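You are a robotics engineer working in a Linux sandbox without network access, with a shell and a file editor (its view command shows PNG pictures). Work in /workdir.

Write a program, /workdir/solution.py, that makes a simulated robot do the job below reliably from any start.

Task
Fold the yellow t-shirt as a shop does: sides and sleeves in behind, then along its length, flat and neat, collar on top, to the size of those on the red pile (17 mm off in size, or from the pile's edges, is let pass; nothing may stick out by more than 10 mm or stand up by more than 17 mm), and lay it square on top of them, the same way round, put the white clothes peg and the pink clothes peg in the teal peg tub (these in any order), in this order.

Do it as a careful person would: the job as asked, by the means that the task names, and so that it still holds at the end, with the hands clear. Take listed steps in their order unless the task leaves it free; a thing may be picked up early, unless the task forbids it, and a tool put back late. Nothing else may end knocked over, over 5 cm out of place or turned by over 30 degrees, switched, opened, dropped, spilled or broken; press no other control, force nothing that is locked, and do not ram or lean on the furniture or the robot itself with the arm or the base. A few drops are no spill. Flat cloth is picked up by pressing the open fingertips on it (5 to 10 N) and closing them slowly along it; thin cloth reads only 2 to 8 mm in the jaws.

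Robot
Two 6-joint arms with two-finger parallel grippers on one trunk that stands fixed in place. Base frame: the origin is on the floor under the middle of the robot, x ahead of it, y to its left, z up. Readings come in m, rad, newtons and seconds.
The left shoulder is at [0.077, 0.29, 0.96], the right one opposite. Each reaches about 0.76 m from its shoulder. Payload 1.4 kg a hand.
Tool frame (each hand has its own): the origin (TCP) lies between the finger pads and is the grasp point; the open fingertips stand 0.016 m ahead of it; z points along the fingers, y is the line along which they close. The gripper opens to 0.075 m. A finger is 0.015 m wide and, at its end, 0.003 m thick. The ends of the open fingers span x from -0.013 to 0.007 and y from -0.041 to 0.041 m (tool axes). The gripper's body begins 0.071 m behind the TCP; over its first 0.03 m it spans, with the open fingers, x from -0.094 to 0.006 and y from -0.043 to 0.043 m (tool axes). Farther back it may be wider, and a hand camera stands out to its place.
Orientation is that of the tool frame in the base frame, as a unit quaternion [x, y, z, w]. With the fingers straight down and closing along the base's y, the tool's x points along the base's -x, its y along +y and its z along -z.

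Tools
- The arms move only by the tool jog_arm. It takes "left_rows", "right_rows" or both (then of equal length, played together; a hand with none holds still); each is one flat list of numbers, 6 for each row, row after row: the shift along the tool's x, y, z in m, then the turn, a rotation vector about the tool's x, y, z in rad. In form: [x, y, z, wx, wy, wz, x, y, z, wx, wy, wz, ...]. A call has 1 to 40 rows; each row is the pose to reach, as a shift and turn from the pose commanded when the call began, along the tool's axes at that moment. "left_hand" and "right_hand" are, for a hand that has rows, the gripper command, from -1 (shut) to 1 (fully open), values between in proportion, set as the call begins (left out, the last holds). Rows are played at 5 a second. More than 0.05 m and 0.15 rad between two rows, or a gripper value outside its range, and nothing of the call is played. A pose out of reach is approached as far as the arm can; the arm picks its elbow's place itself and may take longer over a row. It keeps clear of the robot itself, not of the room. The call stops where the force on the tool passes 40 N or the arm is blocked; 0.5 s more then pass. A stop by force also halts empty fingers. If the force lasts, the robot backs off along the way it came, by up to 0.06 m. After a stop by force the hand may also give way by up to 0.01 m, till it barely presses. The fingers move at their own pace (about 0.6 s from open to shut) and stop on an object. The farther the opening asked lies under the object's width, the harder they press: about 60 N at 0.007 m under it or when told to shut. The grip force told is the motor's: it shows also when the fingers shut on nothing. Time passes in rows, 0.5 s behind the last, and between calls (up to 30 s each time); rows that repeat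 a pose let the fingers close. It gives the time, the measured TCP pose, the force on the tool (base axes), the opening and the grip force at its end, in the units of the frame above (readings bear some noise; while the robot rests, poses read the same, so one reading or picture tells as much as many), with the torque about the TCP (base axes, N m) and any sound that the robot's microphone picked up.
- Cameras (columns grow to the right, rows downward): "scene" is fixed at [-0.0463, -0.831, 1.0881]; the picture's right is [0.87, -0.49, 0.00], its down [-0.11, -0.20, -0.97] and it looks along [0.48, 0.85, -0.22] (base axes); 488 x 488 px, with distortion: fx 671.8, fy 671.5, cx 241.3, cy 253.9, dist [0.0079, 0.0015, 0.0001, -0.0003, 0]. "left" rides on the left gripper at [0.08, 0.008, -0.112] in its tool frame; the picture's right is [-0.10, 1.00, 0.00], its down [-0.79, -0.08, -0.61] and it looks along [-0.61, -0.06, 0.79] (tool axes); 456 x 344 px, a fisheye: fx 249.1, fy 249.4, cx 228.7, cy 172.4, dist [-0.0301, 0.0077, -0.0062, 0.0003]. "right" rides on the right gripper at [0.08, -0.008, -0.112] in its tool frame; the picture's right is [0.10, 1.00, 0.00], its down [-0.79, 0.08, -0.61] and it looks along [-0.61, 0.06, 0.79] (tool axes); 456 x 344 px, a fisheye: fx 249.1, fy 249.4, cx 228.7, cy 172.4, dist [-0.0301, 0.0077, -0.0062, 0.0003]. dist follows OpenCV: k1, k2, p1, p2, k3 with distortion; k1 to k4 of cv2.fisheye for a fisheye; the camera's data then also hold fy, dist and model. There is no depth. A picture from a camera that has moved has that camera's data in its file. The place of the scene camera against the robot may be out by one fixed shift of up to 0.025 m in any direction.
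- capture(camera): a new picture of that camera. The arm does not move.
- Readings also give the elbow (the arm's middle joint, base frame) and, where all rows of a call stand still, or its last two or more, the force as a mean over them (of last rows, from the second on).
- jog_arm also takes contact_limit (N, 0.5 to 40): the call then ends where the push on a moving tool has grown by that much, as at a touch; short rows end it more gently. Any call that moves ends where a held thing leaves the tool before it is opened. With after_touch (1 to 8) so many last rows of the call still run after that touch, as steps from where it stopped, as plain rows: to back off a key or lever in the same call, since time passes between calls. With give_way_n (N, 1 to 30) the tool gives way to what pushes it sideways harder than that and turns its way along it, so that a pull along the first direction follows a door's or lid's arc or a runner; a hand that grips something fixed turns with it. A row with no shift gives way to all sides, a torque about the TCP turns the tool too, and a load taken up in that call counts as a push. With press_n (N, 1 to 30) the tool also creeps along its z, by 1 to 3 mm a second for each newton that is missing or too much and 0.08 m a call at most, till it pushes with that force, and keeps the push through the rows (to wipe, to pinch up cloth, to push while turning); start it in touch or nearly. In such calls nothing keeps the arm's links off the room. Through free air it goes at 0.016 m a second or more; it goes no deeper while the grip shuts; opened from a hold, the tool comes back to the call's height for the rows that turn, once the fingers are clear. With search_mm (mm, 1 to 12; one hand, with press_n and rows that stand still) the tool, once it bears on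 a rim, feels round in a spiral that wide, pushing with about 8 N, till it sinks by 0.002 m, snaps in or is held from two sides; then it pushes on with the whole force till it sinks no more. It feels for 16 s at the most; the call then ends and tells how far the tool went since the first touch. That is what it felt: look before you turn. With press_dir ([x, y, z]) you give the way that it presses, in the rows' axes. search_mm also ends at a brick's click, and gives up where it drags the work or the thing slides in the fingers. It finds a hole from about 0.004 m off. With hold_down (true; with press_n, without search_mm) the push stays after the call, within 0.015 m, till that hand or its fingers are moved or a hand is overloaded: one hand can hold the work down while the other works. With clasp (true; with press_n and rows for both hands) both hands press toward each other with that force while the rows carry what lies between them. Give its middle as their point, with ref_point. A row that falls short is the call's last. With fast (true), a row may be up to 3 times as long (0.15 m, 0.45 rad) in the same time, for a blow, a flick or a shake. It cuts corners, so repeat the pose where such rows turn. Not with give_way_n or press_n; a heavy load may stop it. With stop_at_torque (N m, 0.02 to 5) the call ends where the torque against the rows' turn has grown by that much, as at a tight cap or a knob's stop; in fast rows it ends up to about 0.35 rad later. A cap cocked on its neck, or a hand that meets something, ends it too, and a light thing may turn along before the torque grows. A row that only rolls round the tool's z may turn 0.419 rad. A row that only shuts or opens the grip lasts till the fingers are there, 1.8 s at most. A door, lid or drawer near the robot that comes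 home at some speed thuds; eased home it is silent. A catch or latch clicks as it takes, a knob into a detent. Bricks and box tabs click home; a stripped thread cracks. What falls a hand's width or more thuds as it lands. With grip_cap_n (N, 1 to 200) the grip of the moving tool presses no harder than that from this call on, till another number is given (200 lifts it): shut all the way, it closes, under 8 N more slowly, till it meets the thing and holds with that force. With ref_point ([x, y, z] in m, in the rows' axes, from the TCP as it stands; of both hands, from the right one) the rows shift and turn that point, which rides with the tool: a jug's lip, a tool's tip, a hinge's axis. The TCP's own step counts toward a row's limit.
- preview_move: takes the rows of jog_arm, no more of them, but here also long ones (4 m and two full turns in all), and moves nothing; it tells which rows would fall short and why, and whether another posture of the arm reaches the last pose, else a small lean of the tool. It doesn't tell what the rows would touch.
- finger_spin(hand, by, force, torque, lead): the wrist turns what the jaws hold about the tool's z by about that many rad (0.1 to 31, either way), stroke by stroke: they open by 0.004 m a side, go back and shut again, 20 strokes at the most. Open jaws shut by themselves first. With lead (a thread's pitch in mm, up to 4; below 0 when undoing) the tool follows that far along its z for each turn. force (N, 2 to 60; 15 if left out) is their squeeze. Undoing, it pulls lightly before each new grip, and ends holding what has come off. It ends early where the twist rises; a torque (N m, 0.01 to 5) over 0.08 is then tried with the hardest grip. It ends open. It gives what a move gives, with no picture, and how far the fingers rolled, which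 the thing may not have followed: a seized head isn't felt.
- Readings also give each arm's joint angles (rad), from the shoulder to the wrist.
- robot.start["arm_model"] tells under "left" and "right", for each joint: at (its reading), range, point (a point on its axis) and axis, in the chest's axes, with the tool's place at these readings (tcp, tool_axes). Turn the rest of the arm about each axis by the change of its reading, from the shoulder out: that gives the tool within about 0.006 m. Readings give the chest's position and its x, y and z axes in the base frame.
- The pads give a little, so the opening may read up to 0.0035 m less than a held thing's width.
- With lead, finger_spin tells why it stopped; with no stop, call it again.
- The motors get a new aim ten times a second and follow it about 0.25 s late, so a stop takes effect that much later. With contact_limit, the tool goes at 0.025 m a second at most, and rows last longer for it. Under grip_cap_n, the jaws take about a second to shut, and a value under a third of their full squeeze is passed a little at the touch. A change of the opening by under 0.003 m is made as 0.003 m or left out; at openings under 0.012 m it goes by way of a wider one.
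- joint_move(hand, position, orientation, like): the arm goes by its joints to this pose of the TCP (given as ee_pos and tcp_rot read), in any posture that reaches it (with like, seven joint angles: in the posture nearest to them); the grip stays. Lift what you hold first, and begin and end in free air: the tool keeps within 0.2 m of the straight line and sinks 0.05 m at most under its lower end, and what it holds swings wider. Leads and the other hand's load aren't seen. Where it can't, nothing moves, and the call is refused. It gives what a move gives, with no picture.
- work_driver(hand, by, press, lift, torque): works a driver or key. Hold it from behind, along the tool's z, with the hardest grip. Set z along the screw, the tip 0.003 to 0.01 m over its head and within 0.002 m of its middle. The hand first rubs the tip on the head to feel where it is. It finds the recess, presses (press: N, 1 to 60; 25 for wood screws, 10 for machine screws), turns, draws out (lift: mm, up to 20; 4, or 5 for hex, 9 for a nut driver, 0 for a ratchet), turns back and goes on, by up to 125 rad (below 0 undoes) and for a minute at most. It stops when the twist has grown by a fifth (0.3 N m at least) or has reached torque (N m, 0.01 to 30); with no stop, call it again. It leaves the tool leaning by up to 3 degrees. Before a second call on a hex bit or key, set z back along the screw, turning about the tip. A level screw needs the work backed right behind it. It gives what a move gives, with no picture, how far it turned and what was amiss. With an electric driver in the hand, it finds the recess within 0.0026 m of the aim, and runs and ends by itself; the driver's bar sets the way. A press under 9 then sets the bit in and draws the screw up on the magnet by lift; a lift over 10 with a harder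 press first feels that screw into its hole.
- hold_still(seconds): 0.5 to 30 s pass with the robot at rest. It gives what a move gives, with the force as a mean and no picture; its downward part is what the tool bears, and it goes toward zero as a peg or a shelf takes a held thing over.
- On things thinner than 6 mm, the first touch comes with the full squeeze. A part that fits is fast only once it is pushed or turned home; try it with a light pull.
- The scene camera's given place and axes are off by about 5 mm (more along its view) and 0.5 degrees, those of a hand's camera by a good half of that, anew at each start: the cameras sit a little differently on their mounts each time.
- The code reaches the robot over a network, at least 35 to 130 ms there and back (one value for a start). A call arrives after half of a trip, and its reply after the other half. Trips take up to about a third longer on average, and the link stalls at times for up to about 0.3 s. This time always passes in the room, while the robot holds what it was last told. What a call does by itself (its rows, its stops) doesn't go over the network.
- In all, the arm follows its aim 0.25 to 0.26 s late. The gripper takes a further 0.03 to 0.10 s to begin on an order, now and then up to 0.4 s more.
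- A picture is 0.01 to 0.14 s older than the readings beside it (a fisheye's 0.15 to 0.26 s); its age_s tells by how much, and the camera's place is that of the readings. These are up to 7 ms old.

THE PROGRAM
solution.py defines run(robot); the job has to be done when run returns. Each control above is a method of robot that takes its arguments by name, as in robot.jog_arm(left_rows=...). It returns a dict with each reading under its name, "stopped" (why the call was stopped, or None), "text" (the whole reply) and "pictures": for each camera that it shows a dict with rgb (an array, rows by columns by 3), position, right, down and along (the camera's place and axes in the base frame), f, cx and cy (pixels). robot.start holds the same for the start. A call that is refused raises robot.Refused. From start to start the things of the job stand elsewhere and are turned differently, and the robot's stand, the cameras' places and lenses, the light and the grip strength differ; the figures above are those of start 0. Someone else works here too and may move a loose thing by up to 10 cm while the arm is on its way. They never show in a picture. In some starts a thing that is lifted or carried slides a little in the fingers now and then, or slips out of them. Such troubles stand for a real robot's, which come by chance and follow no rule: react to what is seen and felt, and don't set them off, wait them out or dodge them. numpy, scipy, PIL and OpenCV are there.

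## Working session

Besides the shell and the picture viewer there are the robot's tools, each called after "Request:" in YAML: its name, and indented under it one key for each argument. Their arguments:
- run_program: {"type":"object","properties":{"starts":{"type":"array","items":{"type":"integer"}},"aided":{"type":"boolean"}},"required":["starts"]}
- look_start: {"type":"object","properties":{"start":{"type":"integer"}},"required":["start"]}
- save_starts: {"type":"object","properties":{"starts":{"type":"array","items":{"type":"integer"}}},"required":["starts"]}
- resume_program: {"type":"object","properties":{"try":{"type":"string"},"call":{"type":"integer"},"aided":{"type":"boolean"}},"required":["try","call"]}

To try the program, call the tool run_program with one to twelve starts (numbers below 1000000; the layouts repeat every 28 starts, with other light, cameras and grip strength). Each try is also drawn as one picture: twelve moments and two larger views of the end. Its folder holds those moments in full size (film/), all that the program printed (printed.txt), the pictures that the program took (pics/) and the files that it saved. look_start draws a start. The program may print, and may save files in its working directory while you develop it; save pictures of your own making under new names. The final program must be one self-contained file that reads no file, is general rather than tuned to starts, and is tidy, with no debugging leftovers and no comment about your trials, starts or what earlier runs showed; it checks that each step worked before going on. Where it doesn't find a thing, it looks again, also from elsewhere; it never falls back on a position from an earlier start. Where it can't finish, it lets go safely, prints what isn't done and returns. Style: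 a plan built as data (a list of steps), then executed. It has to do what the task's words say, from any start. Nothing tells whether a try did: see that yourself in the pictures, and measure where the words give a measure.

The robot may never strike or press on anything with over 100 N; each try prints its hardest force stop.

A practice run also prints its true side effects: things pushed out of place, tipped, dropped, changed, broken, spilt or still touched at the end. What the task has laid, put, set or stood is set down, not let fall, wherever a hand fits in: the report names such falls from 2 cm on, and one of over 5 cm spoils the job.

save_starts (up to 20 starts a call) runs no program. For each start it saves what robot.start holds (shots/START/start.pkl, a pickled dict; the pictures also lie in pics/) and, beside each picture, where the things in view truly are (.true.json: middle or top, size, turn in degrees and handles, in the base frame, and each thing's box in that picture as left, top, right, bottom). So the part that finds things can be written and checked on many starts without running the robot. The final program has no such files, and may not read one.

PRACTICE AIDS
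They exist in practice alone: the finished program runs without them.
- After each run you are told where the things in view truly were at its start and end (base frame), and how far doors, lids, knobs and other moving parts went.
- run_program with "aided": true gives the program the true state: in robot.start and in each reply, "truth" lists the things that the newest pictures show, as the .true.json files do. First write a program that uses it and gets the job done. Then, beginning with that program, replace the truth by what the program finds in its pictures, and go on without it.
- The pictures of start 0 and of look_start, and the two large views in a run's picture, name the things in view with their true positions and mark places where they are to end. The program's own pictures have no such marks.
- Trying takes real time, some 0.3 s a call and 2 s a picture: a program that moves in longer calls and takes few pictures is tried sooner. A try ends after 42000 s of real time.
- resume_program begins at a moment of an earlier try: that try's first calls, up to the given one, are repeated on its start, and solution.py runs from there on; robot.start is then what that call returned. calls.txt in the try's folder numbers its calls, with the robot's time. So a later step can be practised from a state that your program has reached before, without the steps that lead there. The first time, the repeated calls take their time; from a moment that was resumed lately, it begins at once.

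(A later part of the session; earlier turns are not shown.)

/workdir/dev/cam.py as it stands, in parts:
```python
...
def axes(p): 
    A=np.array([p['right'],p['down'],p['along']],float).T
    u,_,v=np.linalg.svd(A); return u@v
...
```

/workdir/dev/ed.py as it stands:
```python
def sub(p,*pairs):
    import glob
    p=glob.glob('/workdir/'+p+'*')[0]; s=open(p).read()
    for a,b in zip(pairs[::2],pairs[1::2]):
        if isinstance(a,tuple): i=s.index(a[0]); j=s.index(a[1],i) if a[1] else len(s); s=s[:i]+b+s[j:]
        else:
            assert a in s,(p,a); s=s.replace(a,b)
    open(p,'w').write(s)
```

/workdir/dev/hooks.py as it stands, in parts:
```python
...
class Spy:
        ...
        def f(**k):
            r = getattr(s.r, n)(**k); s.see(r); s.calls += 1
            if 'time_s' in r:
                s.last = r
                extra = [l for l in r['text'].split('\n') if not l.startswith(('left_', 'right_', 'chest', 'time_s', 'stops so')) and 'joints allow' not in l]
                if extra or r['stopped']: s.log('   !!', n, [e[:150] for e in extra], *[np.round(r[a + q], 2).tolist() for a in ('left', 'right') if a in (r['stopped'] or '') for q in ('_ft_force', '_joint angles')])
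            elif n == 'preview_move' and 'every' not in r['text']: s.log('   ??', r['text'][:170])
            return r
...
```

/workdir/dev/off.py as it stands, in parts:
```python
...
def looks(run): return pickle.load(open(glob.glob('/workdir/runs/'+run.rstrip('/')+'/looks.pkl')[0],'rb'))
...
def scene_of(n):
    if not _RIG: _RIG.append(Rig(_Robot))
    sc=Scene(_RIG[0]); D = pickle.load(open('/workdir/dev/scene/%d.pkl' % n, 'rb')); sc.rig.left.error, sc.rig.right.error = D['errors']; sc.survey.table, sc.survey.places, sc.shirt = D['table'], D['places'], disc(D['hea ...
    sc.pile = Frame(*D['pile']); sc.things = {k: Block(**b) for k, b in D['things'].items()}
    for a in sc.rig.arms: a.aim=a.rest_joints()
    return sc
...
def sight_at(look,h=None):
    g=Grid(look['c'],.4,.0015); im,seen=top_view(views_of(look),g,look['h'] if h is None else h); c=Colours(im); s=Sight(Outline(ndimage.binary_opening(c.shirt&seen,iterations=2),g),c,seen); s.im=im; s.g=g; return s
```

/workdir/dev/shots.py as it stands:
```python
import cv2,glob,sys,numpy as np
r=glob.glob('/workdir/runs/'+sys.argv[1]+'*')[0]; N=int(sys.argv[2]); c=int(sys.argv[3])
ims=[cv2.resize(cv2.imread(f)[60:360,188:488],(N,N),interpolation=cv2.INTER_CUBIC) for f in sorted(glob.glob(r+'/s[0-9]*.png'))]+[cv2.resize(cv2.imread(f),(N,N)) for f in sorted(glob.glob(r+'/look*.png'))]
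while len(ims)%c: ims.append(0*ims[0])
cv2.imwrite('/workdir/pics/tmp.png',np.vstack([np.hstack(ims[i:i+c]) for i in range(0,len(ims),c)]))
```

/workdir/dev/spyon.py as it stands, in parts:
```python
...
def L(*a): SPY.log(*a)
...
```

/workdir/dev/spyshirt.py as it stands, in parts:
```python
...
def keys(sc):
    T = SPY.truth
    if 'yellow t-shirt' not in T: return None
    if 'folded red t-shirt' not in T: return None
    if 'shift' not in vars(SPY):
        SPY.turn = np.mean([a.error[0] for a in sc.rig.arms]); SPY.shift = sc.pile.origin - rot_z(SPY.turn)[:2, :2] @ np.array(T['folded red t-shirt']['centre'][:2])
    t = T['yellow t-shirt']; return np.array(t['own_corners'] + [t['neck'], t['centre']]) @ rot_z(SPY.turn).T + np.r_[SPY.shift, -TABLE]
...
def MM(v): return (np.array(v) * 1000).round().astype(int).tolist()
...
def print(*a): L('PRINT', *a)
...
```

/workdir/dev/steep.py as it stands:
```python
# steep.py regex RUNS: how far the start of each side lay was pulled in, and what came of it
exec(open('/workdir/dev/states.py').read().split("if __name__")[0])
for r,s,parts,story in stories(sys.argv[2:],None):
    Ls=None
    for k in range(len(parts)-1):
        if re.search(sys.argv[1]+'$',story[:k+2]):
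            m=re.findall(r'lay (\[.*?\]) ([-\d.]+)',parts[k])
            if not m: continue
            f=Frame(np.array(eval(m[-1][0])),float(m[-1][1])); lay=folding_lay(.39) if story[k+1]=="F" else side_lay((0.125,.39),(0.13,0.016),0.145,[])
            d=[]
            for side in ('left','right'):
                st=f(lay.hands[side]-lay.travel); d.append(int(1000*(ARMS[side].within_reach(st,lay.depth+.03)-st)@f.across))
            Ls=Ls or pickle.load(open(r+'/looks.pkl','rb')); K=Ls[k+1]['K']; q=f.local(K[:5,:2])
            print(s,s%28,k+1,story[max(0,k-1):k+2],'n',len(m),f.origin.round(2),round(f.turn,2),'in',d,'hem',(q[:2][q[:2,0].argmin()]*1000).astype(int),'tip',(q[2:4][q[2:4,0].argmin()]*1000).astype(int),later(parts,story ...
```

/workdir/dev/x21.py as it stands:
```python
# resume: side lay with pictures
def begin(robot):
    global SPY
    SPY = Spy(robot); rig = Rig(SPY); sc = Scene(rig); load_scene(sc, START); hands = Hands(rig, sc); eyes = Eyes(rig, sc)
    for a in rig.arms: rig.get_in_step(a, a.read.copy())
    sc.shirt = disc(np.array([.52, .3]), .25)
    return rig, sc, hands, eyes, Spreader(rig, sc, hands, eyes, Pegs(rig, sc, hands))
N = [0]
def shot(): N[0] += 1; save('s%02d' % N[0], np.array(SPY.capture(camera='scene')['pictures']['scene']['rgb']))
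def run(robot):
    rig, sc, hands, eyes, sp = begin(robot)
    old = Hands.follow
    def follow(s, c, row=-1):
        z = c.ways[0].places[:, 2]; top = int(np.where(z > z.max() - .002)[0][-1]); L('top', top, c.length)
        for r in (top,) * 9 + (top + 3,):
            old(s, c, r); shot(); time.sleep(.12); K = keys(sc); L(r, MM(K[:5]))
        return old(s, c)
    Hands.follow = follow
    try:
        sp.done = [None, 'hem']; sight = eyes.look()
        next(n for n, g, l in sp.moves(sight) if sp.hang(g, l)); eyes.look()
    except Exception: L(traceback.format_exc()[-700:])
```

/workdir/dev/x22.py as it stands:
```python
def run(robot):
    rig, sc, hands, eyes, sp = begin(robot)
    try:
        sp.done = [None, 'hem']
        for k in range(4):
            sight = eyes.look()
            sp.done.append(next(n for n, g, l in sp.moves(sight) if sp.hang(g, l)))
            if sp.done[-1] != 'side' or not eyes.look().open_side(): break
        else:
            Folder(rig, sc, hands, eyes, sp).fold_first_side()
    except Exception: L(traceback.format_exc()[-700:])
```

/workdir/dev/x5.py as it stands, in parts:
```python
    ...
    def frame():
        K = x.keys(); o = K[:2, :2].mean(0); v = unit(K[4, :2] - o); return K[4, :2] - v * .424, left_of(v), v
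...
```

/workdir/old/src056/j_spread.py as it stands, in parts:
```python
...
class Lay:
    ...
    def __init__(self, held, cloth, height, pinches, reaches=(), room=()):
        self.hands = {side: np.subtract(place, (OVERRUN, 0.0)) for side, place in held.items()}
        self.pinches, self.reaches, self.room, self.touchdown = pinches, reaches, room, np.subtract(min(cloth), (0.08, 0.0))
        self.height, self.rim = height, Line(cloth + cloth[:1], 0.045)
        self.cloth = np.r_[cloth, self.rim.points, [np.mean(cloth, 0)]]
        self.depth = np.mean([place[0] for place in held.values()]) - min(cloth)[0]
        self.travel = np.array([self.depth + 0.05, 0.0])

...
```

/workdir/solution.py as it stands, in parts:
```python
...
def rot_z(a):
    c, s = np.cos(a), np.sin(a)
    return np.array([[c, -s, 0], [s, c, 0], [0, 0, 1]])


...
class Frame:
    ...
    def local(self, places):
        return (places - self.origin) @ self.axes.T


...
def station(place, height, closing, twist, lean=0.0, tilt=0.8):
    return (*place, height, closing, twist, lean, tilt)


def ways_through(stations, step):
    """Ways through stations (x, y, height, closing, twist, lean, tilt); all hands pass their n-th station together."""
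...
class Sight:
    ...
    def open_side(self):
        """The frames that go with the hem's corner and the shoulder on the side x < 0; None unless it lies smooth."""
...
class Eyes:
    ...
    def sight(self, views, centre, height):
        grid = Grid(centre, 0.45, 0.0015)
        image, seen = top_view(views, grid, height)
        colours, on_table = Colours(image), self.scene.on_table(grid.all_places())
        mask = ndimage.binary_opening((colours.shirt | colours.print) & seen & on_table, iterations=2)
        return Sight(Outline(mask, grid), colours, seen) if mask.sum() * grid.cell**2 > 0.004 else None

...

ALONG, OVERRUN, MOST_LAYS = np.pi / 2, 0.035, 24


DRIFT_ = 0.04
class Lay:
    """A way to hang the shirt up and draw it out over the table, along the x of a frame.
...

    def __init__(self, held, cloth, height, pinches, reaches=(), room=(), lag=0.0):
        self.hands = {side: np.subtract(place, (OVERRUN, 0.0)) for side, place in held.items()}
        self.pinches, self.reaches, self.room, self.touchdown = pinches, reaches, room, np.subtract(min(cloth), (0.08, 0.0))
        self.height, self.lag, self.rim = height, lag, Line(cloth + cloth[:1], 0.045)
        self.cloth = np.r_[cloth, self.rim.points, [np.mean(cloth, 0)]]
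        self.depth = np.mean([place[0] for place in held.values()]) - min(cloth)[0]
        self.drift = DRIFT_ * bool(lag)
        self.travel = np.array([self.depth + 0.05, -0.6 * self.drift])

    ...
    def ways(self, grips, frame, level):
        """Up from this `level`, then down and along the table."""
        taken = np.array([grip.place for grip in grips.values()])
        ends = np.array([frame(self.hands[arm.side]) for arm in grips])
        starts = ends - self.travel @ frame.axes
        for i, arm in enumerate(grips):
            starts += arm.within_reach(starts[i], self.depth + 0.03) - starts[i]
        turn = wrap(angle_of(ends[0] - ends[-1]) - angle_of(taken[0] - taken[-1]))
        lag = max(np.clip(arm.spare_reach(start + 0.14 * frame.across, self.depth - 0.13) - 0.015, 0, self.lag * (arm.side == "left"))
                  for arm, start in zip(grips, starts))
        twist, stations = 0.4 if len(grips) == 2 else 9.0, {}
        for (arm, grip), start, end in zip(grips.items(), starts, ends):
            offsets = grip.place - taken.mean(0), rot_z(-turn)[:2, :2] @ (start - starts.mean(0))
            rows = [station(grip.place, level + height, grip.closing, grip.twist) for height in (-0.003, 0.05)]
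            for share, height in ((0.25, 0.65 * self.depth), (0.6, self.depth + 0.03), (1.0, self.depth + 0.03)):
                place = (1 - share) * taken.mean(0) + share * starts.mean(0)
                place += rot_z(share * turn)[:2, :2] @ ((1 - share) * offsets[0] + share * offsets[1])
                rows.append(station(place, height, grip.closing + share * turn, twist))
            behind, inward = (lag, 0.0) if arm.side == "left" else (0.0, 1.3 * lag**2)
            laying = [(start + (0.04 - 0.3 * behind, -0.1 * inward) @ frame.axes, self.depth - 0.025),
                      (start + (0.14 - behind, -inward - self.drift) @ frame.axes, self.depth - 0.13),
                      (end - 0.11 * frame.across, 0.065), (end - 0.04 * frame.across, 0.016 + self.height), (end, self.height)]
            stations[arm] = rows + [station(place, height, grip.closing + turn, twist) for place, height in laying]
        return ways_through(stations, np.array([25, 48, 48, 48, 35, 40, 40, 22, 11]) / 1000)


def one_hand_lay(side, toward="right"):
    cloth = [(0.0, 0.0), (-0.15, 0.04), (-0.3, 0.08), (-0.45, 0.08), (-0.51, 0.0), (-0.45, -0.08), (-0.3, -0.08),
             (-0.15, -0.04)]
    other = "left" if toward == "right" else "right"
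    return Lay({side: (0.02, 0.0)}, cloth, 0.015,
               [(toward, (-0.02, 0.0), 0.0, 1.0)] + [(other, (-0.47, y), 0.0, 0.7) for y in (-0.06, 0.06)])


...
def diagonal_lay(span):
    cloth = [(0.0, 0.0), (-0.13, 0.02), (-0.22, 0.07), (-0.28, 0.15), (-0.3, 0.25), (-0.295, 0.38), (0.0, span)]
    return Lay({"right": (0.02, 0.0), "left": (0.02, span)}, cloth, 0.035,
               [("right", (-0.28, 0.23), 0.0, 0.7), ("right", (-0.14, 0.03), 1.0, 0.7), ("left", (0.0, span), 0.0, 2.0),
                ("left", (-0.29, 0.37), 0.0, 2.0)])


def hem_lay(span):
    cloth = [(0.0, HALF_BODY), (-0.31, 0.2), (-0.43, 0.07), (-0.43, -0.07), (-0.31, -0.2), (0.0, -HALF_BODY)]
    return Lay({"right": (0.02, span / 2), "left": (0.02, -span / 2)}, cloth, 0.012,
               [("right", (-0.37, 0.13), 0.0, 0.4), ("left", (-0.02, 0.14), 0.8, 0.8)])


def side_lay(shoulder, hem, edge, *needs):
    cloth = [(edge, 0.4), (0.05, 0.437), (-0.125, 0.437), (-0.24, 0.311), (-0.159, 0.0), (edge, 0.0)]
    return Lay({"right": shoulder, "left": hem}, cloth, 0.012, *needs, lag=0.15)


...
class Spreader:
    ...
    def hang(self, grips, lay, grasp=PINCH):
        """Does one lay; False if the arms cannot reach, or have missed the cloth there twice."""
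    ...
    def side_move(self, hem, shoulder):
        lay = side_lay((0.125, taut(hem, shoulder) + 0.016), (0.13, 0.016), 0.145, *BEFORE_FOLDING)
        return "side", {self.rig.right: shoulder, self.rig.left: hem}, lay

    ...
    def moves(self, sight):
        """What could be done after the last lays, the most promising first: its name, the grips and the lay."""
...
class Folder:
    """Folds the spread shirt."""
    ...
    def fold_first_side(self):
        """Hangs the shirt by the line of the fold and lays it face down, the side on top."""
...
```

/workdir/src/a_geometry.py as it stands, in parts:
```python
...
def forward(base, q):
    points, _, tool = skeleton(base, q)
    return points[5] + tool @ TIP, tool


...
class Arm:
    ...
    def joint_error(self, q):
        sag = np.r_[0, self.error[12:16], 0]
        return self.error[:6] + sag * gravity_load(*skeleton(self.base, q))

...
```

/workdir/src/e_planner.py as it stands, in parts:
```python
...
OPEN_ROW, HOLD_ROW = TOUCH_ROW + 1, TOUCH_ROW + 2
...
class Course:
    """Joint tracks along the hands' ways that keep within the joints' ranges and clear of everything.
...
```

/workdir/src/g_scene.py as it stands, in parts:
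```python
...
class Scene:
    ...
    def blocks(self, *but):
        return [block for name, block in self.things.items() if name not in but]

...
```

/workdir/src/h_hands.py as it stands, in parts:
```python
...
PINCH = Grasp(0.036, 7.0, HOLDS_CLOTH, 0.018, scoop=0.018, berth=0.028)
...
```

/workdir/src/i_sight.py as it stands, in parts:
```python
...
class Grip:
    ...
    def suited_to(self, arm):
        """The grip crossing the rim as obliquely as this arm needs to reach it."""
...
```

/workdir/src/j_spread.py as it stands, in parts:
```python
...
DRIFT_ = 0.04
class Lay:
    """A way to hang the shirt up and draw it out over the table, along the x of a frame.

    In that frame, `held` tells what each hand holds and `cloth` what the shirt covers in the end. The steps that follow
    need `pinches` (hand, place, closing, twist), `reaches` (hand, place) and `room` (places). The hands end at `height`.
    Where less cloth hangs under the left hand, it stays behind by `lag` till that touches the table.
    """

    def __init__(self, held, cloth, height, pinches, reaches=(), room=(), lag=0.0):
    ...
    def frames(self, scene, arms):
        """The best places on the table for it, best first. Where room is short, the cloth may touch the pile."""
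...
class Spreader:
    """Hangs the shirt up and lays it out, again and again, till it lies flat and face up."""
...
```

```bash
cd /workdir; grep " T \|Trace\|Err\|pinch\|try" runs/062_start320/log.txt | cut -c1-260; python3 dev/shots.py 062 300 6
```

```text
[9|317|c11]  try side [0.59, 0.117] [0.667, 0.446]
[35|329|c17]   pinch True [1.9, 3.4] [[-2.0, -8.0, -3.0], [5.0, -1.0, 0.0]]
[60|331|c19] T apex L[-257, 47, 397] R[-263, 409, 402] h[-243, 38, 121] H[-246, 43, 400] s[-278, 361, 306] S[-214, 372, 43] n[-231, 438, 297]
[78|335|c21] T near L[-63, 52, 395] R[-66, 409, 391] h[-45, 30, 124] H[-52, 48, 401] s[-84, 363, 287] S[-16, 360, 30] n[-35, 436, 281]
[95|339|c23] T taut L[-63, 30, 390] R[-64, 408, 392] h[-53, 24, 118] H[-53, 27, 396] s[-82, 345, 300] S[-18, 352, 32] n[-33, 432, 282]
[111|343|c25] T tauter L[-66, 16, 393] R[-63, 407, 394] h[-54, 17, 121] H[-57, 13, 399] s[-85, 335, 310] S[-16, 342, 36] n[-32, 427, 284]
[127|346|c27] T back L[-60, 47, 391] R[-63, 407, 393] h[-40, 30, 120] H[-49, 42, 397] s[-77, 365, 289] S[-17, 362, 31] n[-33, 434, 284]
[144|350|c29] T lefthigh L[-61, 68, 519] R[-63, 407, 393] h[-32, -27, 260] H[-50, 64, 525] s[-80, 332, 309] S[-7, 253, 68] n[-28, 403, 283]
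[160|354|c31] T back L[-63, 51, 394] R[-64, 408, 393] h[-41, 34, 121] H[-53, 47, 398] s[-77, 371, 287] S[-18, 366, 30] n[-33, 436, 284]
[179|357|c33] T turn L[-239, 200, 390] R[71, 410, 393] h[-223, 184, 120] H[-230, 196, 397] s[14, 397, 290] S[57, 363, 29] n[108, 427, 280]
[202|361|c35] T apex L[-262, 50, 393] R[-263, 408, 391] h[-254, 34, 122] H[-251, 46, 399] s[-282, 365, 295] S[-236, 367, 32] n[-239, 436, 286]
[266|380|c46] T end L[-108, 264, 185] R[27, 1013, 364] h[-137, 15, 2] H[109, 12, 9] s[-13, 326, 10] S[-198, 341, 1] n[36, 422, 2]
```

View /workdir/pics/tmp.png

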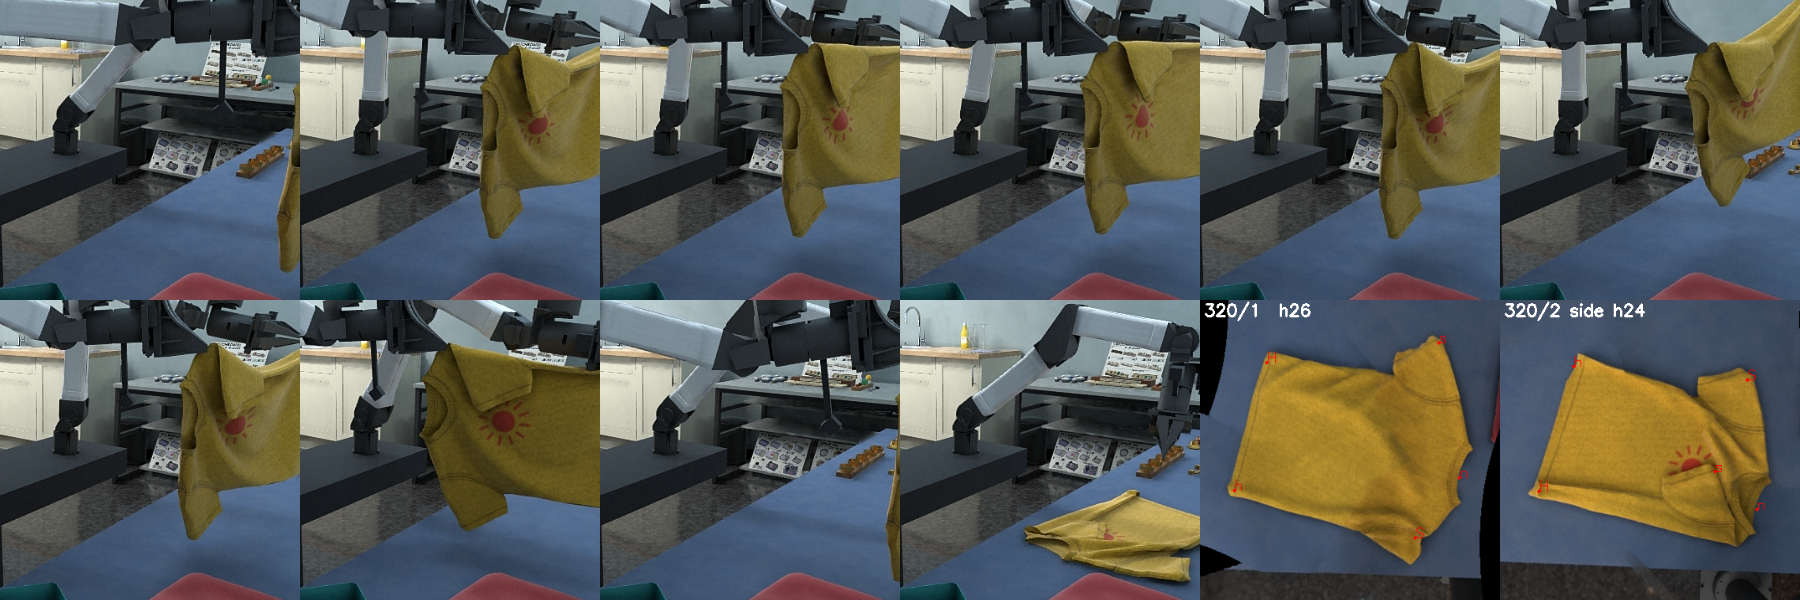

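```bash
cd /workdir && python3 - <<'E'
exec(open('dev/ed.py').read())
sub('src/j',('        lag = max(np.clip','def one_hand_lay'),
'''        twist, stations, tops = 0.4 if len(grips) == 2 else 9.0, {}, starts + self.cast * frame.across
        for (arm, grip), start, end in zip(grips.items(), starts, ends):
            offsets = grip.place - taken.mean(0), rot_z(-turn)[:2, :2] @ (start - starts.mean(0))
            rows = [station(grip.place, level + height, grip.closing, grip.twist) for height in (-0.003, 0.05)]
            for share, height in ((0.25, 0.65 * self.depth), (0.6, self.depth + 0.03), (1.0, self.depth + 0.04)):
                place = (1 - share) * taken.mean(0) + share * tops.mean(0)
                place += rot_z(share * turn)[:2, :2] @ ((1 - share) * offsets[0] + share * offsets[1])
                rows.append(station(place, height, grip.closing + share * turn, twist))
            lag = LAG * bool(self.cast) * (arm.side == "left")
            laying = [(start, self.depth + 0.015), (start + (0.12 - lag) * frame.across, self.depth - 0.12),
                      (end - 0.11 * frame.across, 0.065), (end - 0.04 * frame.across, 0.016 + self.height), (end, self.height)]
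            stations[arm] = rows + [station(place, height, grip.closing + turn, twist) for place, height in laying]
        return ways_through(stations, np.array([25, 48, 48, 48, *SPEEDS, 40, 22, 11]) / 1000)


''','self.drift = DRIFT_ * bool(lag)\n        self.travel = np.array([self.depth + 0.05, -0.6 * self.drift])','self.travel = np.array([self.depth + 0.05, 0.0])','DRIFT_ = 0.04\n','LAG, SPEEDS, CAST = 0.06, (48, 48), 0.12\n',
'lag=0.0)','cast=0.0)','self.height, self.lag, self.rim = height, lag,','self.height, self.cast, self.rim = height, cast,','lag=0.15','cast=CAST')
open('dev/x22.py','w').write('''
def run(robot):
    rig, sc, hands, eyes, sp = begin(robot)
    def look():
        s = eyes.look(); K = keys(sc); f = sp.laid
        if f: L('T', *['%s%s' % (n, MM(f.local(p[:2]))) for n, p in zip('hHsSn', K)])
        return s
    try:
        sp.done = [None, 'hem', 'side']; sight = look()
        for k in range(3):
            sp.done.append(next(n for n, g, l in sp.moves(sight) if n == 'side' and sp.hang(g, l))); sight = look()
            if not sight.open_side(): break
        else:
            try: Folder(rig, sc, hands, eyes, sp).fold_first_side()
            finally: look()
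    except Exception: L(traceback.format_exc()[-300:])
''')
E
cat src/[a-y]_*.py dev/hooks.py dev/spyon.py dev/spyshirt.py dev/x21.py dev/x22.py > solution.py
```

```text
(no output)
```

Request:
resume_program:
  try: "061_start320"
  call: 216
  aided: true

```text
start 320: the program ran to its end; ended at 442 s after 77 calls; force stops 0; side effects: none; picture: runs/063_start320/film.png
truly, at the start (base frame, m): yellow t-shirt middle [0.492, 0.261, 0.766], its own corners (two of the hem, then the upper outer ends) [[0.511, 0.261, 0.741], [0.46, 0.304, 0.741], [0.427, 0.33, 0.745], [0.579, 0.215, 0.741]], the middle of its top edge [0.453, 0.369, 0.741], 24% lying open; white clothes peg middle [0.396, 0.067, 0.748], turned 21.0 degrees; teal peg tub top [0.37, -0.201, 0.744], turned -126.0 degrees; pink clothes peg middle [0.365, -0.018, 0.748], turned -23.0 degrees; teal peg tub middle [0.37, -0.201, 0.76], turned -126.0 degrees
truly, at the end (base frame, m): yellow t-shirt middle [0.414, 0.335, 0.747], its own corners (two of the hem, then the upper outer ends) [[0.358, 0.536, 0.746], [0.506, 0.552, 0.742], [0.613, 0.235, 0.741], [0.418, 0.218, 0.759]], the middle of its top edge [0.382, 0.141, 0.742], 68% lying open; white clothes peg middle [0.581, -0.216, 0.748], turned 32.0 degrees; teal peg tub top [0.37, -0.201, 0.744], turned -126.0 degrees; pink clothes peg middle [0.48, -0.224, 0.748], turned -107.0 degrees; folded red t-shirt middle [0.626, -0.048, 0.771], turned -96.0 degrees; folded red t-shirt middle [0.624, -0.05, 0.75], turned -99.0 degrees; teal peg tub middle [0.37, -0.201, 0.76], turned -126.0 degrees
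```

```bash
cd /workdir; grep " T \|Trace\|Err\|Troub\|course\|strip" runs/063_start320/log.txt | cut -c1-260; python3 dev/shots.py 063 300 6
```

```text
[13|321|c12]   course rl 45 217 2.4 
[97|347|c27] T h[-141, 20] H[103, 12] s[-12, 332] S[-214, 347] n[34, 424]
[103|352|c28]   course rl 46 211 1.7 
[182|378|c43] T h[111, 17] H[-131, 11] s[-219, 329] S[-2, 342] n[13, 419]
[187|382|c44]   course rl 46 208 1.8 
[275|408|c59] T h[-130, -6] H[116, 8] s[7, 340] S[-227, 315] n[8, 420]
[281|413|c60]   course lr 44 149 1.3 
[368|442|c77]   strip [[-141, -141, -141, -194, -230, -180], [90, 84, 85, 85, 85, 88]] 0.4211 collar [0.001, 0.406] hem [-0.139, -0.004] tip [-0.23, 0.292] [0.411, 0.537] 3.0433
[368|442|c77] T h[66, 21] H[-80, -6] s[-211, 302] S[-18, 334] n[12, 413]
```

View /workdir/pics/tmp.png

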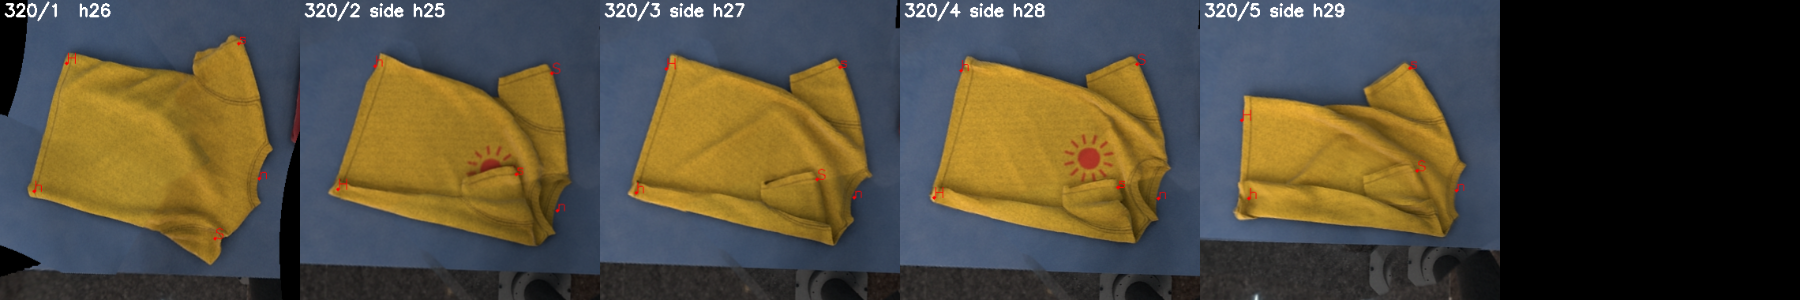

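```bash
cd /workdir && python3 dev/steep.py '[Eh]ss' 052 053 054 055 056 2>&1 | sed 's/n [0-9] //' | sort -k2,2n | cut -c1-100 | tail -62
```

```text
196 0 5 hss [0.49 0.44] 3.12 in [9, 62] hem [-91  27] tip [-183  348] ssTeE
197 1 17 hss [0.5 0.5] 2.96 in [14, 22] hem [-115   32] tip [-168  326] TeeeE
197 1 5 hss [0.5 0.5] 2.96 in [14, 22] hem [-110   -1] tip [-209  339] F22L
253 1 26 hss [0.5 0.5] 2.96 in [14, 22] hem [-136   11] tip [-216  350] F22L
253 1 5 hss [0.5 0.5] 2.96 in [14, 22] hem [-125   42] tip [-188  335] F22L
309 1 19 hss [0.5 0.5] 2.96 in [14, 22] hem [-152   14] tip [-219  348] F22L
309 1 9 Ess [0.5 0.5] 2.96 in [14, 22] hem [-125    6] tip [-217  346] FNeEe
226 2 12 Ess n 11 [0.59 0.54] 2.16 in [0, 0] hem [-197   36] tip [-235  378] F22L
199 3 20 Ess [0.46 0.3 ] 3.12 in [0, 0] hem [-116    8] tip [-204  326] FTeEe
199 3 5 hss [0.46 0.3 ] 3.12 in [0, 0] hem [-131   15] tip [-213  356] F22L
200 4 5 hss [0.48 0.45] 3.04 in [0, 20] hem [-124    8] tip [-216  347] F22L
312 4 5 hss [0.48 0.45] 3.04 in [0, 20] hem [-161   33] tip [-206  366] F22L
313 5 9 Ess [0.54 0.61] 2.48 in [0, 0] hem [-133   -4] tip [-216  331] FNeEe
202 6 9 Ess [0.51 0.31] 3.12 in [24, 47] hem [-87   1] tip [-214  327] FNsF2
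314 6 23 Ess [0.52 0.31] 3.12 in [36, 59] hem [-170   38] tip [-203  369] F22L
203 7 22 Ess [0.5  0.46] 2.96 in [9, 9] hem [-135   -5] tip [-227  326] FT
203 7 5 hss [0.5  0.46] 2.96 in [9, 9] hem [-120    4] tip [-215  340] F22L
315 7 20 hss [0.5  0.48] 2.96 in [10, 14] hem [-136    5] tip [-229  342] sF22
315 7 5 hss [0.5  0.48] 2.96 in [10, 14] hem [-155   27] tip [-222  345] F22L
207 11 22 Ess [0.38 0.55] 3.04 in [0, 0] hem [-106   29] tip [-158  325] sTe
207 11 7 Ess [0.38 0.55] 3.04 in [0, 0] hem [-117    6] tip [-193  337] F22L
319 11 18 Ess [0.38 0.55] 3.04 in [0, 0] hem [-177   42] tip [-182  380] F22L
319 11 6 hss [0.35 0.54] 3.12 in [0, 2] hem [-163   36] tip [-208  377] F22L
208 12 5 hss [0.5  0.51] 2.96 in [15, 26] hem [-129    6] tip [-215  344] F22L
320 12 9 Ess [0.52 0.52] 2.88 in [29, 15] hem [-107   19] tip [-213  330] reEe
210 14 7 Ess [0.61 0.5 ] 2.08 in [0, 0] hem [-124   11] tip [-223  320] FTeEe
211 15 19 Ess [0.59 0.56] 2.16 in [0, 0] hem [-63 -28] tip [-228  262] xTxeE
239 15 14 Ess [0.5  0.57] 2.72 in [0, 0] hem [-224   46] tip [-247  352] ssxTe
240 16 22 hss [0.41 0.54] 2.96 in [0, 0] hem [-136   10] tip [-229  352] F22L
240 16 5 hss [0.41 0.54] 2.96 in [0, 0] hem [-158   21] tip [-221  359] F22L
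213 17 9 Ess [0.38 0.55] 3.04 in [0, 0] hem [-177   27] tip [-228  375] F22L
215 19 19 Ess [0.49 0.36] 3.12 in [1, 39] hem [-126   37] tip [-162  367] TeEhs
218 22 11 Ess [0.51 0.45] 3.04 in [26, 49] hem [-176   17] tip [-266  351] seeE
218 22 18 hss n 21 [0.51 0.45] 3.04 in [26, 49] hem [-144   46] tip [-180  366] ssTe
218 22 5 hss [0.51 0.45] 3.04 in [26, 49] hem [-191    8] tip [-277  345] seeE
246 22 17 Ess [0.48 0.45] 3.12 in [0, 56] hem [-178   33] tip [-257  370] F22L
246 22 28 Ess [0.48 0.45] 3.12 in [0, 56] hem [-129   27] tip [-177  356] F22L
246 22 5 hss [0.51 0.46] 3.04 in [28, 53] hem [-142   24] tip [-195  365] F22L
302 22 5 hss [0.51 0.46] 3.04 in [28, 53] hem [-147   15] tip [-207  354] eeEe
219 23 13 hss [0.48 0.39] 3.04 in [0, 0] hem [-152   18] tip [-207  351] F22L
248 24 4 Ess [0.5  0.41] 3.04 in [11, 28] hem [-134   39] tip [-207  341] sTeEx
304 24 6 Ess [0.5  0.41] 3.04 in [11, 28] hem [-123    2] tip [-213  338] F22L
```

```bash
cd /workdir && python3 - <<'E'
exec(open('dev/ed.py').read())
sub('src/j',('            lag = LAG','def one_hand_lay'),
'''            laying = [(start, self.depth + 0.015), (start + 0.02 * frame.across, self.depth - 0.03),
                      (start + 0.13 * frame.across, self.depth - 0.095), (end - 0.05 * frame.across, 0.065),
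                      (end, self.height + 0.4 * self.back), (end - self.back * frame.across, self.height)]
            stations[arm] = rows + [station(place, height, grip.closing + turn, twist) for place, height in laying]
        return ways_through(stations, np.array([25, 48, 48, 48, 48, 48, 48, 40, 22, 15]) / 1000)


''','LAG, SPEEDS, CAST = 0.06, (48, 48), 0.12\n','','ALONG, OVERRUN, MOST_LAYS = np.pi / 2, 0.035, 24','ALONG, MOST_LAYS = np.pi / 2, 24',
'self.hands = {side: np.subtract(place, (OVERRUN, 0.0)) for','self.hands = {side: np.array(place) for',
'cast=0.0)','cast=0.0, back=0.0)','self.height, self.cast, self.rim = height, cast,','self.height, self.cast, self.back, self.rim = height, cast, back,','cast=CAST','cast=0.12, back=0.05',
'Lay({side: (0.02, 0.0)}','Lay({side: (-0.015, 0.0)}','{"right": (0.02, 0.0), "left": (0.02, span)}','{"right": (-0.015, 0.0), "left": (-0.015, span)}',
'{"right": (0.02, span / 2), "left": (0.02, -span / 2)}','{"right": (-0.015, span / 2), "left": (-0.015, -span / 2)}',
'self.depth = np.mean([place[0] for place in held.values()]) - min(cloth)[0]','self.depth = max(np.mean([place[0] for place in held.values()]), 0.02) - min(cloth)[0]',
'self.travel = np.array([self.depth + 0.05, 0.0])','self.travel = np.array([self.depth + 0.05 + back, 0.0])',
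'starts = ends - self.travel @ frame.axes','starts = ends - (self.travel + (0.5 * self.back, 0.0)) @ frame.axes',
'(0.13, 0.016), 0.145,','(0.13, 0.016), 0.11,')
E
cat src/[a-y]_*.py dev/hooks.py dev/spyon.py dev/spyshirt.py dev/x21.py dev/x22.py > solution.py
```

```text
(no output)
```

Request:
resume_program:
  try: "061_start320"
  call: 216
  aided: true

```text
start 320: the program ran to its end; ended at 350 s after 29 calls; force stops 0; side effects: none; picture: runs/064_start320/film.png
truly, at the start (base frame, m): yellow t-shirt middle [0.492, 0.261, 0.766], its own corners (two of the hem, then the upper outer ends) [[0.511, 0.261, 0.741], [0.46, 0.304, 0.741], [0.427, 0.33, 0.745], [0.579, 0.215, 0.741]], the middle of its top edge [0.453, 0.369, 0.741], 24% lying open; white clothes peg middle [0.396, 0.067, 0.748], turned 21.0 degrees; teal peg tub top [0.37, -0.201, 0.744], turned -126.0 degrees; pink clothes peg middle [0.365, -0.018, 0.748], turned -23.0 degrees; teal peg tub middle [0.37, -0.201, 0.76], turned -126.0 degrees
truly, at the end (base frame, m): yellow t-shirt middle [0.397, 0.321, 0.746], its own corners (two of the hem, then the upper outer ends) [[0.557, 0.508, 0.742], [0.363, 0.543, 0.746], [0.395, 0.225, 0.751], [0.58, 0.178, 0.741]], the middle of its top edge [0.324, 0.136, 0.742], 76% lying open; white clothes peg middle [0.581, -0.216, 0.748], turned 32.0 degrees; teal peg tub top [0.37, -0.201, 0.744], turned -126.0 degrees; pink clothes peg middle [0.48, -0.224, 0.748], turned -107.0 degrees; folded red t-shirt middle [0.626, -0.048, 0.771], turned -96.0 degrees; folded red t-shirt middle [0.624, -0.05, 0.75], turned -99.0 degrees
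```

```bash
cd /workdir; grep " T \|Trace\|Err\|Troub\|course\|strip\| lay" runs/064_start320/log.txt | cut -c1-260; python3 dev/shots.py 064 300 6
```

```text
[11|317|c11]   lay [0.462, 0.525] 2.96
[14|322|c12]   course rl 46 210 2.4 
[123|350|c29] T h[-97, 18] H[100, 13] s[18, 323] S[-172, 340] n[75, 422]
```

View /workdir/pics/tmp.png

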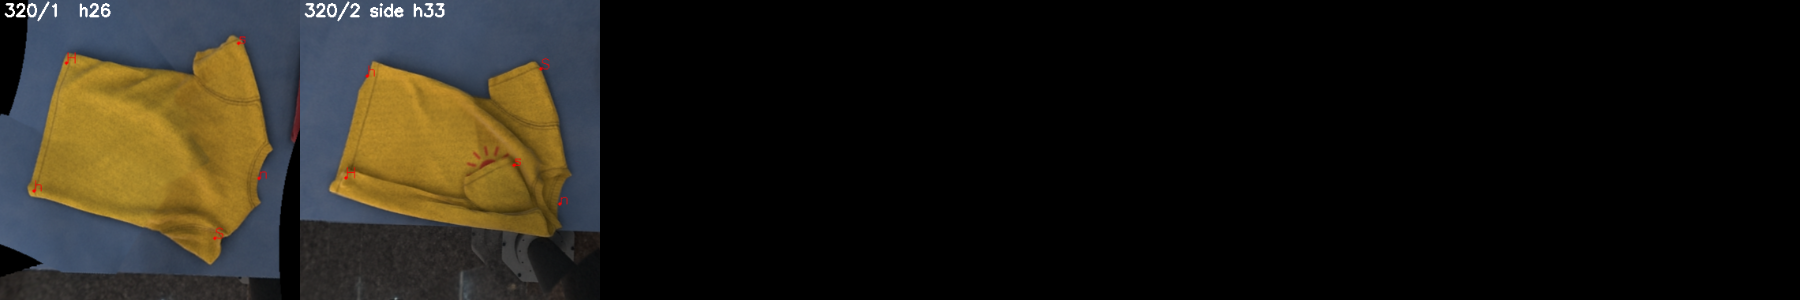

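```bash
cd /workdir && sed -n '/^class Grasp/,$p' src/e_planner.py
```

```text
class Grasp:
    """How the open fingers take hold, and the `least` that they then hold.

    They touch down with `force`, `slide` on over the table, and shut while the hand moves on by `scoop`. To let go they
    open by `release`. The hand gives other things a `berth`.
    """

    def __init__(self, opening, force, least, release, scoop=0.0, slide=0.0, berth=0.012):
        self.opening, self.force, self.least, self.release = opening, force, least, release
        self.scoop, self.slide, self.berth = scoop, slide, berth


class Way:
    """Where a hand's fingertips are to be row by row, the direction in which they close, and their lean that way.

    `twist`, `tilt` and `slack` say by how much the closing, the pointing and the place may comfortably be off.
    """

    def __init__(self, places, closing, twist, lean=0.0, tilt=0.8, slack=0.001):
        self.places = np.array(places, float)
        self.closing, self.twist, self.lean, self.tilt, self.slack = (np.broadcast_to(v, len(self.places)).astype(float)
                                                                      for v in (closing, twist, lean, tilt, slack))
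        self.pointing = np.c_[(heading(self.closing) * np.sin(self.lean)).T, -np.cos(self.lean)]

    @classmethod
    def like(cls, places, tool, slack):
        """A way on which the hand keeps this orientation."""
        way = cls(places, angle_of(np.cross(UP, tool[:, 0]) if abs(tool[2, 1]) > 0.7 else tool[:, 1]), 0.2, 0.0, 0.3, slack)
        way.pointing[:] = tool[:, 2]
        return way

    def with_approach(self, grasp, side):
        """The way with an approach before it that comes down from the arm's own `side`."""
        first, inward = np.r_[np.zeros(HOLD_ROW, int), :len(self.places)], heading(self.closing[0])
        way = Way(*(v[first] for v in (self.places, self.closing, self.twist, self.lean, self.tilt, self.slack)))
        way.places[:HOLD_ROW] -= grasp.scoop * np.r_[inward * np.cos(self.lean[0]), np.sin(self.lean[0])]
        way.places[:OPEN_ROW, :2] -= grasp.slide * inward
        way.places[:TOUCH_ROW, 2] += np.r_[[0.15] * TRANSIT_ROWS, HOVER_HEIGHTS]
        way.places[TRANSIT_ROWS:TOUCH_ROW, 1] += side * np.array(HOVER_ASIDE)
        way.slack[TRANSIT_ROWS:TOUCH_ROW] += 0.2 * np.array(HOVER_ASIDE)
        way.twist[:TRANSIT_ROWS] = way.tilt[:TRANSIT_ROWS] = way.slack[:TRANSIT_ROWS] = 9.0
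        return way


class Course:
    """Joint tracks along the hands' ways that keep within the joints' ranges and clear of everything.

    With a `grasp`, they begin with the approach that it needs.
    """

    def __init__(self, ways, blocks, grasp=None):
        self.arms, self.blocks, self.grasp = list(ways), blocks, grasp
        self.ways = [way.with_approach(grasp, arm.sign * (len(ways) - 1)) if grasp else way for arm, way in ways.items()]
        self.length, self.row = len(self.ways[0].places), HOLD_ROW if grasp else 0
        rows = np.arange(self.length)[:, None]
        self.transit = (rows < TRANSIT_ROWS) & bool(grasp)
        self.berth = np.r_[0.012, 0.012, [grasp.berth if grasp else 0.012] * 7] + 0.02 * self.transit
        self.level = (rows == TOUCH_ROW) & bool(grasp and not grasp.slide)
        self.pressing = self.level & bool(grasp and grasp.force)
        self.start = np.concatenate([arm.aim + arm.joint_error(arm.aim) for arm in self.arms])
        self.idle = [bodies(arm.partner.base, arm.partner.aim)[3] for arm in self.arms]
        guesses = itertools.product(*(self.guesses(arm, way) for arm, way in zip(self.arms, self.ways)))
        rough = min((self.improve(np.hstack(guess), 7) for guess in guesses), key=lambda result: result[0])
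        self.cost, q = self.improve(rough[1], 25)
        jumps = np.diff(q[self.row:], axis=0, prepend=q[[self.row]] if grasp else self.start[None])
        self.fault = max(abs(self.strains(q)[0]).max(), abs(jumps).max() / 0.12)
        self.sound = self.fault < 5
        self.tracks = {arm: np.array([row - arm.joint_error(row) for row in q[:, 6 * i:6 * i + 6]])
                       for i, arm in enumerate(self.arms)}

    def part(self, rows):
        return {arm: np.array([np.interp(rows, np.arange(self.length), joint) for joint in track.T]).T
                for arm, track in self.tracks.items()}

    def guesses(self, arm, way):
        bearings = np.unwrap([arm.bearing(p) for p in way.places])
        rolls = np.unwrap(bearings + np.pi / 2 - way.closing, period=np.pi) * (way.twist.min() < 3)
        wanted = (rolls.max() + rolls.min()) / 2 if self.grasp else rolls[0] - arm.aim[5]
        rolls -= np.pi * np.round(wanted / np.pi)
        other = rolls - np.pi * np.sign(rolls.mean() + 1e-9)
        leans = np.clip((arm.distance(way.places) - 0.42) * 3, 0, 1.3) + 3 * np.maximum(way.places[:, 2] - 0.95, 0)
        options = [rolls] + [other] * bool(self.grasp and abs(other).max() < 2.4)
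        if way.lean.min() > 1.2:
            sides = (-1, 1) if self.grasp else np.sign(arm.aimed_pose()[1][2:, 1])
            bearings, leans, options = way.closing, way.lean, np.outer(sides, np.full(self.length, np.pi / 2))
        if not self.grasp:
            yield np.tile(arm.aim, (self.length, 1))
        for option in options:
            q = np.array([inverse(arm.base, p, tool_frame(bearing, min(lean, 1.7), roll))
                          for p, bearing, lean, roll in zip(way.places, bearings, leans, np.clip(option, -1.9, 1.9))])
            if self.grasp:
                q[:TRANSIT_ROWS] = np.linspace(arm.aim, q[0], TRANSIT_ROWS + 1)[1:]
            yield np.clip(q, JOINT_LOW + 0.1, JOINT_HIGH)

    def strains(self, q):
        """What must hold and what is only wished for, each scaled so that 1 is slight."""
        musts, wishes, balls = [], [], []
        for i, (arm, way) in enumerate(zip(self.arms, self.ways)):
            joints = q[..., 6 * i:6 * i + 6]
            read = joints - arm.error[:6]
            tip, y, z, centres = bodies(arm.base + arm.error[22:25], joints)
            balls.append(np.stack([centres, bodies(arm.base, read)[3]]))
            hand = balls[-1][..., 1:10, :]
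            gaps = [block.gap(hand[0]) - self.berth for block in self.blocks] + [block.gap(hand[1]) - 0.032 for block in TRUNK]
            gaps = np.min(gaps + [hand[0][..., 2] - TABLE - 0.002, norm(hand[1] - arm.base) - 0.082], 0) - BALLS[1:10]
            musts += [(tip - way.places) / way.slack[:, None], np.minimum(gaps, 0) / 0.002,
                      np.maximum(TABLE + 0.1 - tip[..., 2:], 0) * self.transit / 0.005,
                      (read - np.clip(read, JOINT_LOW, JOINT_HIGH)) / 0.005, y[..., 2:] * self.level / 0.015,
                      np.maximum(z[..., 2:] + 0.69, 0) * self.pressing / 0.01,
                      np.maximum(0.85 - read[..., 2:3], 0) * self.pressing / 0.06]
            astray = y[..., 0] * np.sin(way.closing) - y[..., 1] * np.cos(way.closing)
            wishes += [np.stack([astray, 0.7 * (y * way.pointing).sum(-1)], -1) / way.twist[:, None],
                       (z - way.pointing) / way.tilt[:, None], np.maximum(1.2 - read[..., 2:3], 0) / 0.35]
        one, other = (balls + self.idle)[:2]
        gaps = (norm(one[..., None, :] - other[..., None, :, :]) - BALLS - BALLS[:, None]).min((0, -1))
        musts.append(np.maximum(0.028 + 0.05 * self.transit - gaps, 0) / 0.002)
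        wishes.append(np.maximum(0.06 - gaps, 0) / 0.03)
        return np.concatenate(musts, -1), np.concatenate(wishes, -1)

    def improve(self, q, rounds):
        """Damped Gauss-Newton on the strains and on the tracks' roughness."""
        count, width = q.shape
        stiffness, damping = 0.2**-2, 30.0

        def cost_of(track):
            steps = np.diff(track, axis=0, prepend=self.start[None])
            return sum((part**2).sum() for part in self.strains(track)) + stiffness * (steps**2).sum()

        cost = cost_of(q)
        for _ in range(rounds):
            strain = np.concatenate(self.strains(q + 1e-5 * np.eye(width + 1, width, -1)[:, None]), -1)
            change = ((strain[1:] - strain[0]) * 1e5).transpose(1, 0, 2)
            steps = np.diff(q, axis=0, prepend=self.start[None], append=q[-1:])
            slope = (change @ strain[0][..., None])[..., 0] - stiffness * np.diff(steps, axis=0)
            squares, bands = change @ change.transpose(0, 2, 1), np.zeros((width + 1, count, width))
            for k in range(width):
                bands[k, :, :width - k] = np.diagonal(squares, k, 1, 2)
            bands[width] = -stiffness
            diagonal = bands[0] + stiffness * np.r_[[2] * (count - 1), 1][:, None]
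            for _ in range(6):
                bands[0] = diagonal + damping
                trial = q - solveh_banded(bands.reshape(width + 1, -1), slope.ravel(), lower=True).reshape(q.shape)
                gain = cost - cost_of(trial)
                damping *= 0.4 if gain > 0 else 8
                if gain > 0:
                    q, cost = trial, cost - gain
                    break
            if gain < 0.02:
                break
        return cost, q
```

```bash
cd /workdir && python3 - <<'E'
exec(open('dev/ed.py').read())
sub('src/j','''station(place, height, grip.closing + turn, twist) for place, height in laying]
        return ways_through(stations, np.array([25, 48, 48, 48, 48, 48, 48, 40, 22, 15]) / 1000)''',
'''station(place, height, grip.closing + turn, twist, *(ROLL if self.cast else ())) for place, height in laying]
        ways = ways_through(stations, np.array([25, 48, 48, 48, 48, 48, 48, 40, 22, 15]) / 1000)
        for way in ways.values():
            way.pointing[:, :2] = -np.outer(np.sin(way.lean), frame.across)
        return ways''','class Lay:','ROLL = (1.0, 0.4)\nclass Lay:')
E
cat > dev/rollplan.py <<'E'
exec(open('/workdir/dev/off.py').read())
for run,k in [a.split(':') for a in sys.argv[1:]]:
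  s=int(run.split('start')[1]); L=looks(run)[int(k)-1]; S=sight_at(L); sc=scene_of(s); rig=sc.rig
  for ROLL in ((0,.8),(1.0,.4)):
    sp=Spreader(rig,sc,None,None,None); sp.done=[None,'hem','side']
    n,g,lay=next(sp.moves(S)); g={a:x.suited_to(a) for a,x in g.items()}; f=next(lay.frames(sc,{a.side:a for a in rig.arms})); c=Course(lay.ways(g,f,0),sc.blocks(None),PINCH)
    print(s,n,ROLL,f.origin.round(2),round(f.turn,2),round(c.cost),round(c.fault,1))
    for a,t in c.tracks.items():
        print('  ',a.side[0],*[(np.r_[f.axes@forward(a.base,t[r]+a.joint_error(t[r]))[1][:2,2],forward(a.base,t[r])[1][2,2]]*100).astype(int) for r in (HOLD_ROW,-24,-14,-8,-5,-1)], 'y',*[(np.r_[f.axes@forward(a.base,t[r])[1][:2,1],forward(a.base,t[r])[1][2,1]]*100).astype(int) for r in (HOLD_ROW,-24,-5)])
E
python3 dev/rollplan.py 064_start320:1 056_start313:9 056_start314:23
```

```text
320 side (0, 0.8) [0.46 0.52] 2.96 213 2.5
   r [-60 -40 -61] [-83 -52  -8] [-60 -46 -56] [ -9 -34 -89] [ 27 -35 -86] [  2 -31 -91] y [ 52 -84  13] [ 54 -81  19] [ 42 -75  50]
   l [-66   1 -76] [-90  -5 -44] [-55  -5 -85] [  0   2 -99] [ 11   6 -98] [  2   2 -99] y [-24 -94  23] [-32 -56  76] [-61 -77 -15]
320 side (1.0, 0.4) [0.46 0.52] 2.96 403 2.5
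   r [-60 -40 -61] [-77 -59 -11] [  1 -91 -34] [ 41 -72 -50] [ 49 -65 -53] [ 35 -68 -59] y [ 52 -84  13] [ 53 -72  43] [ 28 -45  84]
   l [-66   1 -76] [-91   5 -42] [-61  32 -75] [ 14  27 -94] [ 41  24 -85] [ 31  25 -89] y [-26 -93  23] [-39 -40  82] [-57 -65 -49]
313 side (0, 0.8) [0.55 0.6 ] 2.48 360 7.0
   r [-31 -41 -80] [-25 -79 -47] [  2 -58 -74] [ 67 -35 -59] [ 95 -11 -23] [ 82 -27 -44] y [-51  79 -31] [-46  53 -70] [-15  44 -88]
   l [-44 -18 -87] [-48 -75 -43] [-24 -61 -74] [  8 -35 -93] [ 14 -28 -94] [  9 -29 -95] y [ 12  95 -27] [ 15  41 -89] [ 52  83 -16]
313 side (1.0, 0.4) [0.55 0.6 ] 2.48 612 7.0
   r [-30 -41 -80] [ -3 -84 -44] [ 34 -70 -54] [ 72 -42 -48] [ 96 -11 -20] [ 81 -31 -43] y [-51  79 -31] [-42  41 -80] [-14  36 -92]
   l [-44 -18 -87] [-48 -80 -33] [ -3 -62 -77] [ 37 -32 -87] [ 46 -24 -85] [ 41 -28 -86] y [ 12  95 -27] [  9  33 -93] [41 91 -3]
314 side (0, 0.8) [0.49 0.32] 3.12 152 1.6
   r [-72   0 -66] [-94  -2 -28] [-74  -8 -64] [-14  -1 -98] [  5   2 -99] [ -3   0 -99] y [ -8 -98  13] [ -1 -98  16] [ -8 -99   0]
   l [-64  25 -65] [-82  39 -32] [-61  24 -68] [ -1   4 -99] [ 17  -1 -99] [  4  -1 -99] y [-44 -88  12] [-48 -84  22] [-57 -81  -3]
314 side (1.0, 0.4) [0.49 0.32] 3.12 271 1.7
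   r [-72   0 -66] [-92 -11 -32] [-42 -79 -38] [ -2 -83 -51] [  7 -82 -54] [ -4 -77 -60] y [ -8 -98  13] [  0 -93  36] [ -8 -54  83]
   l [-64  26 -64] [-81  45 -28] [-50  75 -38] [ 12  72 -69] [ 37  70 -64] [ 26  70 -69] y [-44 -88  11] [-51 -83  15] [-36 -53 -76]
```

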